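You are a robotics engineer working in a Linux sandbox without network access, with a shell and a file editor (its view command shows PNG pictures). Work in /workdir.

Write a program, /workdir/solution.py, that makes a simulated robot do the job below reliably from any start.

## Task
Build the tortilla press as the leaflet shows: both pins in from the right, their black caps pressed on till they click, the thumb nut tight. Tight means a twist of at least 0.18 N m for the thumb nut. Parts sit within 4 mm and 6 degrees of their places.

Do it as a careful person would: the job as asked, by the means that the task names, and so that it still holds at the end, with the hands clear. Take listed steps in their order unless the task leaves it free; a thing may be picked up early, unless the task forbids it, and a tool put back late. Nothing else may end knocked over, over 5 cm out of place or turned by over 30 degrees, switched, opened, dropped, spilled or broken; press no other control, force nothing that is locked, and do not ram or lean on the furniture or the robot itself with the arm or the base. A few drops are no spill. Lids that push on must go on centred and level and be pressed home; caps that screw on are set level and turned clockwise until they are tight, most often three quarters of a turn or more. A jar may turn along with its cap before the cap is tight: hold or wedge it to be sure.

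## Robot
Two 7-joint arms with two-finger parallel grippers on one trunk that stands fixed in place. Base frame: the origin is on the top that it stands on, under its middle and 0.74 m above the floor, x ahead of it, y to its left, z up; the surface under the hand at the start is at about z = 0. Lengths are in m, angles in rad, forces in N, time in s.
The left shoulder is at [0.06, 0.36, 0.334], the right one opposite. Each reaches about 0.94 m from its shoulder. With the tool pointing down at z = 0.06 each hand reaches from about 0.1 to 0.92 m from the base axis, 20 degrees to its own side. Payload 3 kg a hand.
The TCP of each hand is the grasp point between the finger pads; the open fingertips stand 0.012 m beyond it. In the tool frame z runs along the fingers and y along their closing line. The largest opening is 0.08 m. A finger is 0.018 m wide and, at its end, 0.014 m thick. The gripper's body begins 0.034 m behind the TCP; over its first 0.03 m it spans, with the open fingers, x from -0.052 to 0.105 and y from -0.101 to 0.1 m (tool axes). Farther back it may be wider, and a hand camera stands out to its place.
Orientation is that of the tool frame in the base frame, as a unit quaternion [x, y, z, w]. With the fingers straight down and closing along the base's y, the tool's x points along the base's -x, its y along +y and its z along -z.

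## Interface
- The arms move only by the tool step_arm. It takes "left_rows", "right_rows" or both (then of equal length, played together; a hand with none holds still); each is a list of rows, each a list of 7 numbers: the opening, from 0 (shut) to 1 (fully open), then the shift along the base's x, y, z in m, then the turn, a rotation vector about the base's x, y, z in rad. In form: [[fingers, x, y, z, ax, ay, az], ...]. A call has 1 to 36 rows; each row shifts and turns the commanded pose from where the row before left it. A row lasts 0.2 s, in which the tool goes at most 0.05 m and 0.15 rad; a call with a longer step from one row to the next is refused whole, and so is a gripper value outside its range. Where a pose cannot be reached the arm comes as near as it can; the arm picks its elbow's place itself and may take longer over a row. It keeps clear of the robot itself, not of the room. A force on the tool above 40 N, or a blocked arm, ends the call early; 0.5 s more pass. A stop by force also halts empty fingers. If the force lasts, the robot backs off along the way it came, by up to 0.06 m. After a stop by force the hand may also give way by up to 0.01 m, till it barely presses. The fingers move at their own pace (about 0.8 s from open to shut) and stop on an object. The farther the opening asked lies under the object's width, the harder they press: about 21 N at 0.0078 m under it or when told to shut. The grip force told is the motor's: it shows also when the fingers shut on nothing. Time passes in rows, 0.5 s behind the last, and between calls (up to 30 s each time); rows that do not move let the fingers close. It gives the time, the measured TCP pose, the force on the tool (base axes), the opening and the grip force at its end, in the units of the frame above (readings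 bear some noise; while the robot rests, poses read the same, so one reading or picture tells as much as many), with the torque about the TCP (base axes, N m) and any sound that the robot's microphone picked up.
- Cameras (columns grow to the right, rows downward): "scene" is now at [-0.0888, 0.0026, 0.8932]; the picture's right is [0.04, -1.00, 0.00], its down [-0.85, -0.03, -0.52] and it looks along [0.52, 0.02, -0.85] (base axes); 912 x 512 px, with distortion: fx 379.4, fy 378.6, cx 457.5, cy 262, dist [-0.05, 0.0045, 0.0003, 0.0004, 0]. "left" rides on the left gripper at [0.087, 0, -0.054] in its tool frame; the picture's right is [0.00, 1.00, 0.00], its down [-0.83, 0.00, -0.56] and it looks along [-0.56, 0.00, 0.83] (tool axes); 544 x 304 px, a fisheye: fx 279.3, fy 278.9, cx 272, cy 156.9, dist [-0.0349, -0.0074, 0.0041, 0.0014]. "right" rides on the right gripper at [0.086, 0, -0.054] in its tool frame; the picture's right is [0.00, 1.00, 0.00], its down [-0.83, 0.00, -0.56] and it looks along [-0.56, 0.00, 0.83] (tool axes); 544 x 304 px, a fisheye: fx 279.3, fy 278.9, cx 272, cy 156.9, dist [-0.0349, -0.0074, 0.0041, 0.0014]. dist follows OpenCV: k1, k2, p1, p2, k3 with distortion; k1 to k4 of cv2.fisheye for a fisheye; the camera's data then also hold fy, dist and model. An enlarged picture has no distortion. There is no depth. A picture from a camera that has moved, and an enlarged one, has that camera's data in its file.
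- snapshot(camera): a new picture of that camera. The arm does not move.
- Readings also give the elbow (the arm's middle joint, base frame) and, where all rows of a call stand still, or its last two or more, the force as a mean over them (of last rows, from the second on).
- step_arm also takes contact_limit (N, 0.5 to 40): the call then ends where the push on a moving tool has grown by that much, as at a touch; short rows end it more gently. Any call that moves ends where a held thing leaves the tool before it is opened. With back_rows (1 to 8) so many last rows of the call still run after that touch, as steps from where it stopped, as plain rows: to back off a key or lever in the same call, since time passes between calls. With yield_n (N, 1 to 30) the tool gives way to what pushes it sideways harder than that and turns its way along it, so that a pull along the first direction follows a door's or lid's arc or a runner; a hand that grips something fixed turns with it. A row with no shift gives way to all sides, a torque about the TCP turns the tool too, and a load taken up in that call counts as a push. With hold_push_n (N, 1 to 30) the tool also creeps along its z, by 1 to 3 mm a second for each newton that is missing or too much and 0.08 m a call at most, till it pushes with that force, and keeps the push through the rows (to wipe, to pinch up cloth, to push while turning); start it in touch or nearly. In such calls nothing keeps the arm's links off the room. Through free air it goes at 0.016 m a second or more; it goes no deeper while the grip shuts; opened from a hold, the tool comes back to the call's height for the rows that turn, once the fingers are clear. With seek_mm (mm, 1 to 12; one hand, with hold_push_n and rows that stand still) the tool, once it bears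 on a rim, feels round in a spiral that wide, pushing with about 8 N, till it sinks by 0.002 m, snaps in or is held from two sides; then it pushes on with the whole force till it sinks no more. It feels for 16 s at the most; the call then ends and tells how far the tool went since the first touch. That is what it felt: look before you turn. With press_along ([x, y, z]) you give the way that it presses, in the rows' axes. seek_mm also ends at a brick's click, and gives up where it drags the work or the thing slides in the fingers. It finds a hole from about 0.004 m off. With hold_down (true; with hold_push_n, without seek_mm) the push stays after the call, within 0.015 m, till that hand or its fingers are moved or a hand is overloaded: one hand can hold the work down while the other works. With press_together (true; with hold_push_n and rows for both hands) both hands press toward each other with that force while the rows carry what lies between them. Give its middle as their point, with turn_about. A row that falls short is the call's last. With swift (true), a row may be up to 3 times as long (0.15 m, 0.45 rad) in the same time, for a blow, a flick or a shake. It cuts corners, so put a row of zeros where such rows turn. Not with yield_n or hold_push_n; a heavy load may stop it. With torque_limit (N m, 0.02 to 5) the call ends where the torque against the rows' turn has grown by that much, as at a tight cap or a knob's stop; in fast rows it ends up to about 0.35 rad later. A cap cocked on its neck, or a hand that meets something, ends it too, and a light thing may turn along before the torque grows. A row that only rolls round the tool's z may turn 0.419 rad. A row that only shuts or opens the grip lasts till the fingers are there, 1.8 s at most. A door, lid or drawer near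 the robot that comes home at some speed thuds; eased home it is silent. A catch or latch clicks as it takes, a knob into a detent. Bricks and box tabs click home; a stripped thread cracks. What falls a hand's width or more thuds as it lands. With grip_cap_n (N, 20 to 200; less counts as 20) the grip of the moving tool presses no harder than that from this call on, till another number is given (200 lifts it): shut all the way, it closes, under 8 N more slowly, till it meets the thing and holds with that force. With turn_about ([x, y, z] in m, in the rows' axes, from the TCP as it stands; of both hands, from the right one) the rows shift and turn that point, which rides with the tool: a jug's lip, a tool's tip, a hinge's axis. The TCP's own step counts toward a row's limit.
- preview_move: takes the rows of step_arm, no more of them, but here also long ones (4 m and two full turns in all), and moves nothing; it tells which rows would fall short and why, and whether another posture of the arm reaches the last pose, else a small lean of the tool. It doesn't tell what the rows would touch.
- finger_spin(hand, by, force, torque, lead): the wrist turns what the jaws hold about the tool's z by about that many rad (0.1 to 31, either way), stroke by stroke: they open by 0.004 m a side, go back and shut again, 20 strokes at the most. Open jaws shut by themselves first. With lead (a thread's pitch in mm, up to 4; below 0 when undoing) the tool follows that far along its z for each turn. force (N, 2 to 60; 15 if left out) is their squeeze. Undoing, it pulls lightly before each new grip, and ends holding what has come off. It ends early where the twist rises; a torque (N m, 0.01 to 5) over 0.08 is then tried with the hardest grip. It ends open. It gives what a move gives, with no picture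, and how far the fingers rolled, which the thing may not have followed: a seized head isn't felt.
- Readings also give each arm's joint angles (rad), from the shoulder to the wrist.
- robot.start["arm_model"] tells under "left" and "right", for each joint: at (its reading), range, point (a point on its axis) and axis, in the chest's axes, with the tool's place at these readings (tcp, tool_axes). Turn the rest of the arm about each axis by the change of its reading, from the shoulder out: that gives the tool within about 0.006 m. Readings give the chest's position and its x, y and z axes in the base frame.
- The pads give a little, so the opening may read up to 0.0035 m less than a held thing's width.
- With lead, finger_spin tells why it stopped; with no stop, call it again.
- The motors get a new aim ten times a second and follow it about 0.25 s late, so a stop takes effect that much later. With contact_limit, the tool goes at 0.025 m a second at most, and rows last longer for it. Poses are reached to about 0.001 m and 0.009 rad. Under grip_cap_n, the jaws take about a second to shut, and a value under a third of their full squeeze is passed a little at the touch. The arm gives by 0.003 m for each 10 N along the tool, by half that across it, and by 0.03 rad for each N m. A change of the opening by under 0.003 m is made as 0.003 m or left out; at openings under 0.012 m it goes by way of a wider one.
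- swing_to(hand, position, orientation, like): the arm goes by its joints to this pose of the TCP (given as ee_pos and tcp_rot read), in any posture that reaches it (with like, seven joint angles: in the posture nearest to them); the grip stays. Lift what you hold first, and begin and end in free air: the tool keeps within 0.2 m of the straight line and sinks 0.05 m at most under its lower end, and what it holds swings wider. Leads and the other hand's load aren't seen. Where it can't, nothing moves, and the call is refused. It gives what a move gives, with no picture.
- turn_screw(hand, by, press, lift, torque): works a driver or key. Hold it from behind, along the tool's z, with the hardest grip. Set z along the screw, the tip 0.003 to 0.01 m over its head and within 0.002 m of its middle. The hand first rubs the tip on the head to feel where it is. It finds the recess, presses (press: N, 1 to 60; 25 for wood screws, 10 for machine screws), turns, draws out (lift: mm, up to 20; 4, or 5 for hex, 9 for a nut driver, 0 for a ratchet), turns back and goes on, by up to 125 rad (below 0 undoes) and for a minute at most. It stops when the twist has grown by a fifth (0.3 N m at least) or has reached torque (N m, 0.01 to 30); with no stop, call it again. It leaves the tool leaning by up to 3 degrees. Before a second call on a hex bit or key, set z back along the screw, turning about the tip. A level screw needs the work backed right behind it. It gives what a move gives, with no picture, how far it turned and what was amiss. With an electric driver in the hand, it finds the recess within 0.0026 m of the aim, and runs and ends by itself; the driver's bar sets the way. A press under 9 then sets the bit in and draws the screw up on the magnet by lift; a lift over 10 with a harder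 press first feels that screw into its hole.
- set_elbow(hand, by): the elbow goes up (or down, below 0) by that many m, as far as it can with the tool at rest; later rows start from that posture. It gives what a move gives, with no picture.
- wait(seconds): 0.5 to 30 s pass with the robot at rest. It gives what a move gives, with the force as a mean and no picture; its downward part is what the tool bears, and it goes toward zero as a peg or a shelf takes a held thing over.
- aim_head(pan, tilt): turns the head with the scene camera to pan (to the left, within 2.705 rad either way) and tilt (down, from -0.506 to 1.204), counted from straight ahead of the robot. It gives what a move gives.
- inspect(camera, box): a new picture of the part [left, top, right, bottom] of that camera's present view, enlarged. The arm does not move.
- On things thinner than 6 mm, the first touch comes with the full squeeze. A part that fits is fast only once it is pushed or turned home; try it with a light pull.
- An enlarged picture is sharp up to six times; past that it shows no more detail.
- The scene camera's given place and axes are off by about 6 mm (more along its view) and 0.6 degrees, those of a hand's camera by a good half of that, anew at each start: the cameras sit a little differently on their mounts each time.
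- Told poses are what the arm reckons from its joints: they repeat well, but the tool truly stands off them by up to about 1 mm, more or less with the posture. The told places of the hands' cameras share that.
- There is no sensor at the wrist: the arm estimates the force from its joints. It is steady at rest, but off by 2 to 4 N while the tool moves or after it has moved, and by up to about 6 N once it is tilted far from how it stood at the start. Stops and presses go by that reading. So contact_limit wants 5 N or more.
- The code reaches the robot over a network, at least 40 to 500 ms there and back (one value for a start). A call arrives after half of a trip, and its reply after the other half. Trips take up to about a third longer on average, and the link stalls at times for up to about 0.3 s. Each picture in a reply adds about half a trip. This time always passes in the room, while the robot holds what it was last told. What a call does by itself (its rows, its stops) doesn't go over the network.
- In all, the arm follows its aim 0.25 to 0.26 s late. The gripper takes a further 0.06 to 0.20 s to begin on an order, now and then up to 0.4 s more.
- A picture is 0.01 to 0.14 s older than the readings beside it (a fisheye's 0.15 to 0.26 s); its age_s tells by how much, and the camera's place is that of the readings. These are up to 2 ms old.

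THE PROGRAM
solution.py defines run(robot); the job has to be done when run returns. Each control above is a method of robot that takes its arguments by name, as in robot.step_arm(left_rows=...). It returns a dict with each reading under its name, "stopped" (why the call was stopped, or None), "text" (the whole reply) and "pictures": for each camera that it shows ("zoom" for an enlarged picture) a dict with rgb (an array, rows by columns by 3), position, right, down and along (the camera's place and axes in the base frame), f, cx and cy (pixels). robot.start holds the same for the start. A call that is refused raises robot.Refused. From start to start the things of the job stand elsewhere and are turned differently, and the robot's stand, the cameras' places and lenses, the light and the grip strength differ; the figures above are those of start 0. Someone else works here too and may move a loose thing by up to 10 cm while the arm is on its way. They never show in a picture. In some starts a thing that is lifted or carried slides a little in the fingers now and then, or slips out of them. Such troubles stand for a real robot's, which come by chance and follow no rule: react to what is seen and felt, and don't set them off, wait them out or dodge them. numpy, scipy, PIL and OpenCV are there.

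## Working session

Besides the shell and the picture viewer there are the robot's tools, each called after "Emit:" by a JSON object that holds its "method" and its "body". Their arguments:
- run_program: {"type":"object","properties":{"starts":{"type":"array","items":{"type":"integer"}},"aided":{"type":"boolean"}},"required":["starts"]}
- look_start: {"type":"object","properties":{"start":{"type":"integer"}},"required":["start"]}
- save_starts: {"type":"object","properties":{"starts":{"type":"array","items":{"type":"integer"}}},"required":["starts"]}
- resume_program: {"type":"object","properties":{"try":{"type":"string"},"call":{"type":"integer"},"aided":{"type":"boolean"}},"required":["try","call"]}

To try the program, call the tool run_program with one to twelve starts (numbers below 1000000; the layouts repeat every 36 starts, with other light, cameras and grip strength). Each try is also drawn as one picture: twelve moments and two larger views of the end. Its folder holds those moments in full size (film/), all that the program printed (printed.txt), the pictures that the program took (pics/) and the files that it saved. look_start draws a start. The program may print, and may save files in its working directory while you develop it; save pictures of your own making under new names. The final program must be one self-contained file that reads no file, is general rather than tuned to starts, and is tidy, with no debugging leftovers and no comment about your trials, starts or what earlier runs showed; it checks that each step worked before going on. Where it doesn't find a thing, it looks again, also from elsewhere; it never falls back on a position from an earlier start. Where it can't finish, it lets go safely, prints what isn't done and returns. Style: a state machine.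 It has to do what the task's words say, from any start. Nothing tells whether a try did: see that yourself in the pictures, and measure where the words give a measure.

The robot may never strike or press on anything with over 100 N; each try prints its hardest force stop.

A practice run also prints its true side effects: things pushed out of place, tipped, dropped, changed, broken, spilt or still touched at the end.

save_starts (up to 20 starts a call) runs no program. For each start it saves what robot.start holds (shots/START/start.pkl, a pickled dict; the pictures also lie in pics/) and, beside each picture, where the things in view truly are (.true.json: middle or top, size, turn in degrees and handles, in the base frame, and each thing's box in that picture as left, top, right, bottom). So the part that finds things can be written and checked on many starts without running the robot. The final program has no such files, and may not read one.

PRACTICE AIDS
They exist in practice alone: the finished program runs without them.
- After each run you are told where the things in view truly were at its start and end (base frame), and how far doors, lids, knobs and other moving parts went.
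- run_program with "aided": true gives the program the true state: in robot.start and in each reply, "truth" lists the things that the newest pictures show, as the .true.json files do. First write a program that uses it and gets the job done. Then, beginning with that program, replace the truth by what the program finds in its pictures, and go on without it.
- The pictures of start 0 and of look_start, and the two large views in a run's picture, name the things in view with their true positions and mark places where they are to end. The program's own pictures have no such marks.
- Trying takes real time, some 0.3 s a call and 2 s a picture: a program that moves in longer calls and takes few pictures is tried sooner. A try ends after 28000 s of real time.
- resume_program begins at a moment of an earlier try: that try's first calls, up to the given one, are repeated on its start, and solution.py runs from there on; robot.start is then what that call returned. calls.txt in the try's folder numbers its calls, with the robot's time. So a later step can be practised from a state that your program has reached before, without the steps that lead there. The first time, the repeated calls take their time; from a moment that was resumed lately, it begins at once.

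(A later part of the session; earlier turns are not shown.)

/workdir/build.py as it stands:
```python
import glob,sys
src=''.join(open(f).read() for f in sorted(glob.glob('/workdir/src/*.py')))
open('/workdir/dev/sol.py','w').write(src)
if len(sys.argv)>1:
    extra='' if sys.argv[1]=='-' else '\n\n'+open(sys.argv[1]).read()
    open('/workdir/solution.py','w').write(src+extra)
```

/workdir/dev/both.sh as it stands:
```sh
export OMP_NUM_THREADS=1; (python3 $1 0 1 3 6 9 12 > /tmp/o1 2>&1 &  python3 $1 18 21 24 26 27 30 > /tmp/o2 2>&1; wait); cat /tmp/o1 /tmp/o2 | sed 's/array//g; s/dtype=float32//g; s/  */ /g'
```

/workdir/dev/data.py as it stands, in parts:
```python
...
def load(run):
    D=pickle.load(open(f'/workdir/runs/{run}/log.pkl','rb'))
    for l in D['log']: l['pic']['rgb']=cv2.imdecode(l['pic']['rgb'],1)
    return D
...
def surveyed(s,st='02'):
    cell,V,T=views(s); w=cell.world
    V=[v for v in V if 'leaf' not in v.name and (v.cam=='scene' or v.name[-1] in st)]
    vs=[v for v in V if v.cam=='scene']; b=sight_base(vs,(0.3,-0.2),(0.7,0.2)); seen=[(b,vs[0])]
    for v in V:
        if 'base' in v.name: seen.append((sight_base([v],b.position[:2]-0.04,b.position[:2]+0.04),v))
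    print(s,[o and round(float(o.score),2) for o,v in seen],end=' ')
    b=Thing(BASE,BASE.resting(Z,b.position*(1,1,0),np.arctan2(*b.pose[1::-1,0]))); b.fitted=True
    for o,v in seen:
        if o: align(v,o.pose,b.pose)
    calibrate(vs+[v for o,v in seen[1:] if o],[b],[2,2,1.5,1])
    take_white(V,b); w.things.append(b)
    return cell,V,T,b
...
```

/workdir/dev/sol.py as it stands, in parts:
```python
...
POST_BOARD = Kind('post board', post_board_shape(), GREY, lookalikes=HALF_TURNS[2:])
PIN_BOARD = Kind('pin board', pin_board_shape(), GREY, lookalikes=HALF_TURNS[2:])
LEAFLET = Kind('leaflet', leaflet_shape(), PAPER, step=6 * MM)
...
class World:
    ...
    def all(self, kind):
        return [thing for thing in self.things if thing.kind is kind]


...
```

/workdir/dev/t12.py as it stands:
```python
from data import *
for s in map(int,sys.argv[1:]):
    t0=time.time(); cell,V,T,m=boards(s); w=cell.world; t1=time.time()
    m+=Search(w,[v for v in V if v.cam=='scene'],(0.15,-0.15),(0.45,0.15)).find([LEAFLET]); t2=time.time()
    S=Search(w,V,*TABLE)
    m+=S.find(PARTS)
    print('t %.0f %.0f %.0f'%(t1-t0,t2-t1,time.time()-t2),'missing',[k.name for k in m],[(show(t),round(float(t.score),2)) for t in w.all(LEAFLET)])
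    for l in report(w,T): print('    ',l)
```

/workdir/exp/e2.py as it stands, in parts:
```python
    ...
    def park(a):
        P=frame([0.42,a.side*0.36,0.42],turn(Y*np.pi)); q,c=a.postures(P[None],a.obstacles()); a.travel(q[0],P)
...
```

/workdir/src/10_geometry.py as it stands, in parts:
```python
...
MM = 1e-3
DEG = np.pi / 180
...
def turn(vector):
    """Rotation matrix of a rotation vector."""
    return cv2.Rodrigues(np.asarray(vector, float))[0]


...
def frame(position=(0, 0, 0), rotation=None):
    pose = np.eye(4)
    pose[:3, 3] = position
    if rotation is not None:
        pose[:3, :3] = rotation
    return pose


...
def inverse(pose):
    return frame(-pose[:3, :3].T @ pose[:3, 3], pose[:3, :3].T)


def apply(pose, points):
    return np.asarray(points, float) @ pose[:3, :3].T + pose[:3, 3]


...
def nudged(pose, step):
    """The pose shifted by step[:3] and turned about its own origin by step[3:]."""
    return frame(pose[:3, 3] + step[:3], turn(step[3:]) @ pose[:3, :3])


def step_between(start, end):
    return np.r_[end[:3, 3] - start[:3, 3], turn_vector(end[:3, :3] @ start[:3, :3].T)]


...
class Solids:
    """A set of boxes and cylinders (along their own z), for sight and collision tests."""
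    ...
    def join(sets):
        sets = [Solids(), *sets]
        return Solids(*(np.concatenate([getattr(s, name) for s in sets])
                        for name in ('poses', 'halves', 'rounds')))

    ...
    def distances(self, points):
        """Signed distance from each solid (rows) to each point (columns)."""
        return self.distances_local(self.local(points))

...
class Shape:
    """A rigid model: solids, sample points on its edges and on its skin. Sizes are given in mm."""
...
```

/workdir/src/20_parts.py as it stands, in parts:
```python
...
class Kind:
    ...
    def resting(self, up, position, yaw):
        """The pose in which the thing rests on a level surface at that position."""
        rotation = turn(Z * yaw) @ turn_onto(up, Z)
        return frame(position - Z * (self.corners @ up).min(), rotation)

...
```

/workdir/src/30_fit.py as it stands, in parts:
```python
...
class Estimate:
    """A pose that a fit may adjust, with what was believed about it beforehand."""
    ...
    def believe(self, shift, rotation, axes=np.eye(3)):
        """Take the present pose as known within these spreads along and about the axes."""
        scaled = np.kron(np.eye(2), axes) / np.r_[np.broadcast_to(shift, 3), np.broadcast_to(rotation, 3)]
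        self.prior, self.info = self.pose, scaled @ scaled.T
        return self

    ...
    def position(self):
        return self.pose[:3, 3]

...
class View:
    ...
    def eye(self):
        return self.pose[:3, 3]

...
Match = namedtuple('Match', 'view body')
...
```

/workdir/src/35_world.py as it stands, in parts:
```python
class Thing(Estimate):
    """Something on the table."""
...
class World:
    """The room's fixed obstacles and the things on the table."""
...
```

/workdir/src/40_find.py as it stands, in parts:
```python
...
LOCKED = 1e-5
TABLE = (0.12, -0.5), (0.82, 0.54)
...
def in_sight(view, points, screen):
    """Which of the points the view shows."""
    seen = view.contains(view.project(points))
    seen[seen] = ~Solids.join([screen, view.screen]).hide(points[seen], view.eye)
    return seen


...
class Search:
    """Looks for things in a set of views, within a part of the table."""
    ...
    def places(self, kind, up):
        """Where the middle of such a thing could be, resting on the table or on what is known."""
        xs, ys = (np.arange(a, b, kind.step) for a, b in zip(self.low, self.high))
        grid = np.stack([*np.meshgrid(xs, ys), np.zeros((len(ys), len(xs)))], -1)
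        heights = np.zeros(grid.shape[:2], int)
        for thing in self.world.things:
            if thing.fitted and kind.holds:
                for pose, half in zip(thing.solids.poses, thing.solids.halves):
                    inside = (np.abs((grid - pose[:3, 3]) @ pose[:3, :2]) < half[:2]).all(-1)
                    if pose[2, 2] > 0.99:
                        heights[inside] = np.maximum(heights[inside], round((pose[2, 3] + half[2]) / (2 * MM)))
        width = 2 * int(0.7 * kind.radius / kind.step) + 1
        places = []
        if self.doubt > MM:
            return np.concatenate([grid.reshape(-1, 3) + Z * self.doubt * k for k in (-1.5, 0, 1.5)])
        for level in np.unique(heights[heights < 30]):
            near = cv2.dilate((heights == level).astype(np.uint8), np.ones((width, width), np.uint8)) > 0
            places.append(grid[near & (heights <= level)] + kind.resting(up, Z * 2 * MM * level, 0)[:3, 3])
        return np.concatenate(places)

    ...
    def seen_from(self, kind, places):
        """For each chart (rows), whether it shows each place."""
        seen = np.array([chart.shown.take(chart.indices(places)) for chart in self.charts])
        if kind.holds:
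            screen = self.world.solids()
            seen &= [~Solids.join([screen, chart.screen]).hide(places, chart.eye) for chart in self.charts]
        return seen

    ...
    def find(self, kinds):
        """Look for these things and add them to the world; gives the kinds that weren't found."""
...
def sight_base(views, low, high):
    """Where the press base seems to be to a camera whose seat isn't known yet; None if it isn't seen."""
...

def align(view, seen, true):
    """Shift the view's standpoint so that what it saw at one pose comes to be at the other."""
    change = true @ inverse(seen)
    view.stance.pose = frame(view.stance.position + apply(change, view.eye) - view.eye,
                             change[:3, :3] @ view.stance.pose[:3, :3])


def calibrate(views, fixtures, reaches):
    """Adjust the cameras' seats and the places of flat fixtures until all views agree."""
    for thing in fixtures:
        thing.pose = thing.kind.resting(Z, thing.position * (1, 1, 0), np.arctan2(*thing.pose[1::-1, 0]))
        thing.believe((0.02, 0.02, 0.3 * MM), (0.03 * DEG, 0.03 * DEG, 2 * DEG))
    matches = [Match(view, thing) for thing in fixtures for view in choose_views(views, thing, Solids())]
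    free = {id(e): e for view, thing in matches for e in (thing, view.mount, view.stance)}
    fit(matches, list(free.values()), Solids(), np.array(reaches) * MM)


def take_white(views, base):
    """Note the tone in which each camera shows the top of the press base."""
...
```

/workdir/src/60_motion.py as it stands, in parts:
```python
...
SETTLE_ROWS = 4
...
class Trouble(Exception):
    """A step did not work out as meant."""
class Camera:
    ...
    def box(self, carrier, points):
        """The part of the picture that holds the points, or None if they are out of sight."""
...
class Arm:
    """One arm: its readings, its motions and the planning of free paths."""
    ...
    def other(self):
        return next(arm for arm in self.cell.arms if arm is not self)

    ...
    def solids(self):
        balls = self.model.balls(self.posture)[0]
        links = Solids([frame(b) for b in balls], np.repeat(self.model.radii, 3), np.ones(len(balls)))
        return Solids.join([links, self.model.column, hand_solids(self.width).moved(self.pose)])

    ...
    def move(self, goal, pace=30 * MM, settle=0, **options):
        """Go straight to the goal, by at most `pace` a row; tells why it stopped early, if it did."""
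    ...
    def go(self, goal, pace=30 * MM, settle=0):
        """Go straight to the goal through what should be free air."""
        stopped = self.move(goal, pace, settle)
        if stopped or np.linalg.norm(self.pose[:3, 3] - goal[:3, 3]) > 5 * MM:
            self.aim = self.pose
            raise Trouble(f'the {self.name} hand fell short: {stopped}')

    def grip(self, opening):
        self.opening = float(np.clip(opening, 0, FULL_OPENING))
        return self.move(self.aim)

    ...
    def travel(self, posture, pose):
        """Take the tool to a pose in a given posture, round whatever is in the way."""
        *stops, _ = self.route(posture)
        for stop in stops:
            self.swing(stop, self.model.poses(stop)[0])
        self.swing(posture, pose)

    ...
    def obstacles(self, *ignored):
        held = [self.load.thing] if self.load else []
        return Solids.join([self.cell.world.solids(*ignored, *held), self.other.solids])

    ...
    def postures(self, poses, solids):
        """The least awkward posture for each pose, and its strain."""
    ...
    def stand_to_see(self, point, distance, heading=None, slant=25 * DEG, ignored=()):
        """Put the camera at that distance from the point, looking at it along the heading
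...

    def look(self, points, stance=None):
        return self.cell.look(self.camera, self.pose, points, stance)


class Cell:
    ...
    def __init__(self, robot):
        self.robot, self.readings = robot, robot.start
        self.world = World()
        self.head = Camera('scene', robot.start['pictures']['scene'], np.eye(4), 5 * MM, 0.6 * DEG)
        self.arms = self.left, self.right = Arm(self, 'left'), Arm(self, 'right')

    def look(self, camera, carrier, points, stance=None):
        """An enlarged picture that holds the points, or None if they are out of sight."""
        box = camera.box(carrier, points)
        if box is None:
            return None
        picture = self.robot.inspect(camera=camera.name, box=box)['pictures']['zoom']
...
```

```bash
cd /workdir && python3 - <<'E'
p='src/60_motion.py'; s=open(p).read()
s=s.replace('''    def grip(self, opening):''','''    def aim_at(self, goal):
        """Go to the goal and take out what the arm is left short of it."""
        self.go(goal, settle=SETTLE_ROWS)
        for _ in range(2):
            error = step_between(self.pose, goal)
            if np.linalg.norm(error[:3]) > 0.25 * MM or np.linalg.norm(error[3:]) > 0.2 * DEG:
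                self.move(nudged(self.aim, error), settle=SETTLE_ROWS)

    def grip(self, opening):''')
s=s.replace('''    def look(self, points, stance=None):
        return self.cell.look(self.camera, self.pose, points, stance)
''','''    def park(self):
        pose = frame((0.42, 0.36 * self.side, 0.42), turn(np.pi * Y))
        if np.abs(step_between(self.pose, pose)).max() > 0.01:
            self.travel(self.postures(pose[None], self.obstacles())[0][0], pose)

    def look(self, points, stance=None):
        return self.cell.look(self.camera, self.pose, points, stance)
''')
s=s.replace("        self.arms = self.left, self.right = Arm(self, 'left'), Arm(self, 'right')\n","""        self.arms = self.left, self.right = Arm(self, 'left'), Arm(self, 'right')
        self.head_stance = Estimate(shift=LOCKED, rotation=LOCKED)

    def arms_for(self, point):
        \"\"\"The arms that may work at a point, the nearer first.\"\"\"
        return [arm for arm in sorted(self.arms, key=lambda a: -a.side * point[1]) if arm.side * point[1] > -0.2]
""")
open(p,'w').write(s)
E
cat > src/80_survey.py <<'E'


# ---------------------------------------------------------------- surveying the table

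def blocks(*bounds):
    """Boxes from their bounds in mm."""
    shape = Shape(1000)
    for xs, ys, zs in bounds:
        shape.box(xs, ys, zs)
    return shape.solids


ENVELOPE = blocks(((-400, 1300), (-900, 900), (-50, 0)), ((-400, 1300), (548, 700), (0, 1500)),
                  ((-400, 1300), (-900, -510), (0, 300)), ((-130, 50), (-50, 50), (0, 1000)))
UNSEEN_PARTS = blocks(((280, 900), (-500, 540), (0, 125)))
UNSEEN_STAND = blocks(((80, 380), (-260, 310), (0, 270)))
OVERVIEWS = [((0.5, 0.17), 0, 0.29), ((0.46, 0.13), -90 * DEG, 0.29)]


def patch(centre, half, heights=(0, 0.04)):
    """The corners of a level box."""
    return np.array([(centre[0] + a * half[0], centre[1] + b * half[1], z)
                     for a in (-1, 1) for b in (-1, 1) for z in heights])


def scene_views(cell, low=TABLE[0], high=TABLE[1]):
    """Enlarged pictures of the scene camera that cover that part of the table."""
    counts = np.ceil(np.subtract(high, low) / (0.24, 0.35))
    size = np.subtract(high, low) / counts
    views = [cell.look(cell.head, np.eye(4), patch(low + size * (i + 0.5, j + 0.5), size / 2 + 0.015), cell.head_stance)
             for i in range(int(counts[0])) for j in range(int(counts[1]))]
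    return [view for view in views if view]


def standpoint():
    return Estimate(shift=0.5 * MM, rotation=0.03 * DEG)


def survey(cell):
    """Find the press base, calibrate the cameras on it, and find what stays put; gives the views taken."""
    world = cell.world
    world.room = Solids.join([ENVELOPE, UNSEEN_PARTS, UNSEEN_STAND])
    for arm in cell.arms:
        arm.park()
    world.room, world.things = Solids(), []
    views = scene_views(cell)
    base = sight_base(views, (0.3, -0.25), (0.72, 0.25))
    if not base:
        raise Trouble('the press base is not to be seen')
    calibrate(views, [base], [2, 2, 1.5, 1], [(views[0], base.pose)])
    take_white(views, base)
    world.things.append(base)
    unseen = [UNSEEN_STAND] * len(Search(world, views, (0.1, -0.25), (0.45, 0.25)).find([LEAFLET]))
    world.room = Solids.join([ENVELOPE, UNSEEN_PARTS, *unseen])
    tiles, sightings = [], []
    for arm in cell.arms:
        for (x, y), heading, distance in OVERVIEWS:
            arm.stand_to_see(np.array([x, base.position[1] + y * arm.side, 0.13]), distance, heading * arm.side, 20 * DEG)
            stance = standpoint()
            view = arm.look(patch(base.position, (0.14, 0.1), [0.032]), stance)
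            seen = view and sight_base([view], base.position[:2] - 0.04, base.position[:2] + 0.04)
            if seen:
                sightings.append((view, seen.pose))
            tiles += [arm.look(patch((x, base.position[1] + y * arm.side), (0.115, 0.115)), stance)
                      for x in (0.27, 0.46, 0.66) for y in (0.19, 0.39)]
        arm.park()
    if len({id(view.mount) for view, _ in sightings}) < len(cell.arms):
        raise Trouble('a hand camera does not see the press base')
    views += [view for view, _ in sightings]
    calibrate(views, [base], [2, 2, 1.5, 1], sightings)
    take_white(views, base)
    views += [view for view in tiles if view]
    world.room = Solids.join([ENVELOPE, *unseen])
    Search(world, views).find([PIN_BOARD, POST_BOARD])
    calibrate(views, [thing for thing in world.things if thing.kind is not LEAFLET], [3, 2, 1.5, 1])
    return views


def blind_spot(world, views, low, high):
    """The middle of the part of the table that the views show least well."""
    xs, ys = (np.arange(a, b, 0.02) for a, b in zip(low, high))
    points = np.stack(np.meshgrid(xs, ys, [0.015]), -1).reshape(-1, 3)
    screen, seen = world.solids(), {}
    for view in views:
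        seen[id(view.stance)] = seen.get(id(view.stance), False) | in_sight(view, points, screen)
    lack = 0.5 ** sum(seen.values()) * (screen.distances(points + 0.03 * Z).min(0) > 0)
    for stand in world.all(LEAFLET):
        lack *= stand.solids.distances(points).min(0) > 0.016
    lack *= np.hypot(points[:, 0] - 0.06, np.abs(points[:, 1]) - 0.36) > 0.12
    nearness = np.exp(-((points[:, None] - points[None]) ** 2).sum(2) / 0.08 ** 2)
    return points[(nearness @ lack * (lack > 0)).argmax()]


def hunt(cell, kinds, views, low=TABLE[0], high=TABLE[1], looks=6):
    """Search the views for these things, and take more views while some are missing; gives those."""
    missing = Search(cell.world, views, low, high).find(kinds)
    for look in range(looks):
        if not missing:
            break
        spot = blind_spot(cell.world, views, low, high)
        arm = cell.arms_for(spot)[0]
        arm.other.park()
        arm.stand_to_see(spot, 0.32, look * 135 * DEG, 15 * DEG)
        view = arm.look(patch(spot, (0.11, 0.11)), standpoint())
        views = views + [view] * bool(view)
        missing = Search(cell.world, views, np.maximum(spot[:2] - 0.13, low), np.minimum(spot[:2] + 0.13, high)).find(missing)
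    return missing
E
python3 - <<'E'
p='/workdir/src/40_find.py'; s=open(p).read()
i=s.index("def align("); j=s.index("    matches = [Match(view, thing) for thing in fixtures")
s=s[:i]+'''def calibrate(views, fixtures, reaches, sightings=()):
    """Adjust the cameras' seats and the places of flat fixtures until all views agree.

    `sightings` tell for some views where they showed the first fixture; the fit starts from there."""
    for thing in fixtures:
        thing.pose = thing.kind.resting(Z, thing.position * (1, 1, 0), np.arctan2(*thing.pose[1::-1, 0]))
        thing.believe((0.02, 0.02, 0.1 * MM), (0.02 * DEG, 0.02 * DEG, 2 * DEG))
    for view, seen in sightings:
        change = fixtures[0].pose @ inverse(seen)
        view.stance.pose = frame(view.stance.position + apply(change, view.eye) - view.eye,
                                 change[:3, :3] @ view.stance.pose[:3, :3])
'''+s[j:]
s=s.replace("            if thing.fitted and kind.holds:\n","            if kind.holds:\n")
s=s.replace('''        if kind.holds:
            screen = self.world.solids()
            seen &=''','''        if kind.holds:
            screen = self.world.solids()
            seen &=''')
open(p,'w').write(s)
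p='/workdir/dev/data.py'; s=open(p).read()
s=s.replace('''    for o,v in seen:
        if o: align(v,o.pose,b.pose)
    calibrate(vs+[v for o,v in seen[1:] if o],[b],[2,2,1.5,1])''','''    calibrate(vs+[v for o,v in seen[1:] if o],[b],[2,2,1.5,1],[(v,o.pose) for o,v in seen if o])''')
s+='''
import io
KINDS={k.name:k for k in globals().values() if isinstance(k,Kind)}
def save_world(w,path): pickle.dump([(t.kind.name,t.pose) for t in w.things],open(path,'wb'))
def load_world(path):
    w=World(); w.room=ENVELOPE; w.things=[Thing(KINDS[n],p) for n,p in pickle.load(open(path,'rb'))]; return w
'''
open(p,'w').write(s)
p='/workdir/dev/t12.py'; s=open(p).read()
s+="    save_world(w,f'/workdir/dev/worlds/{s}.pkl')\n"
open(p,'w').write(s)
E
mkdir -p dev/worlds; python3 build.py; cd dev; sh both.sh t12.py | cut -c1-110
```

```text
0 [0.88, 0.79, 0.76, 0.76, 0.75] t 11 1 28 missing [] [((([352.42, -16.41, 0. ]), ([0. , 0. , 0.74])), 0.83)]
 cap 0.79 at [ 715. -198. 12.] d=[-0.3 -1.1 -0.1] tilt 2/22
1 [0.9, 0.79, 0.75, 0.76, 0.74] t 11 1 31 missing [] [((([294.3 , 16.99, -0. ]), ([ 0. , -0. , -0.24])), 0.81)
 red grip 0.76 at [205. 275. 15.] d=[1.3 2.8 0.1] tilt 1/0
3 [0.88, 0.78, 0.76, 0.74, 0.72] t 11 1 31 missing [] [((([293.89, 22.94, 0. ]), ([ 0. , -0. , 0.11])), 0.8)]
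6 [0.88, 0.78, 0.75, 0.75, 0.74] t 12 1 32 missing [] [((([298.67, 24.32, 0. ]), ([0. , 0. , 0.03])), 0.87)]
 dowel 0.61 at [209. 264. 19.] d=[-0.6 0.1 0.8] tilt 1/0
9 [0.87, 0.78, 0.75, 0.74, 0.74] t 12 1 34 missing [] [((([296.31, 25.06, 0. ]), ([-0. , -0. , 0.94])), 0.8)]
12 [0.9, 0.78, 0.76, 0.77, 0.75] t 12 1 31 missing ['dowel'] [((([296.32, 25.71, 0. ]), ([-0. , -0. , 0.97])),
18 [0.93, 0.79, 0.74, 0.75, 0.73] t 11 1 29 missing [] [((([346.55, 23.72, 0. ]), ([ 0. , 0. , -0.49])), 0.84)
21 [0.87, 0.77, 0.76, 0.75, 0.77] t 11 1 31 missing ['cap'] [((([294.81, 29.07, 0. ]), ([ 0. , 0. , -1.14])), 
24 [0.86, 0.77, 0.74, 0.75, 0.75] t 12 1 32 missing ['dowel'] [((([303.58, 31.47, 0. ]), ([-0. , -0. , 1.29]))
 cap 0.82 at [ 656. -369. 10.] d=[ 1. -2.9 -1.6] tilt 14/21
 long pin 0.67 at [631. 300. 24.] d=[2.6 0.1 2.3] tilt 92/90
26 [0.92, 0.78, 0.76, 0.73, 0.71] t 13 1 31 missing [] [((([299.94, 65.14, 0. ]), ([0. , 0. , 1.15])), 0.83)]
27 [0.87, 0.79, 0.75, 0.76, 0.74] t 12 1 30 missing [] [((([296.43, 22.65, -0. ]), ([ 0. , -0. , -0.75])), 0.7
30 [0.94, 0.79, 0.76, 0.75, 0.75] t 12 1 32 missing [] [((([292.71, 22.99, 0. ]), ([-0. , 0. , -0.49])), 0.84)
```

```bash
cd /workdir; ls; wc -l src/*.py; cat build.py
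```

```text
build.py
dev
exp
mont.py
pics
runs
shots
solution.py
src
start0
tr.py
v
  323 src/10_geometry.py
  162 src/20_parts.py
  176 src/30_fit.py
   49 src/35_world.py
  368 src/40_find.py
  103 src/50_arm.py
  310 src/60_motion.py
  124 src/70_grasps.py
  107 src/80_survey.py
 1722 total
import glob,sys
src=''.join(open(f).read() for f in sorted(glob.glob('/workdir/src/*.py')))
open('/workdir/dev/sol.py','w').write(src)
if len(sys.argv)>1:
    extra='' if sys.argv[1]=='-' else '\n\n'+open(sys.argv[1]).read()
    open('/workdir/solution.py','w').write(src+extra)
```

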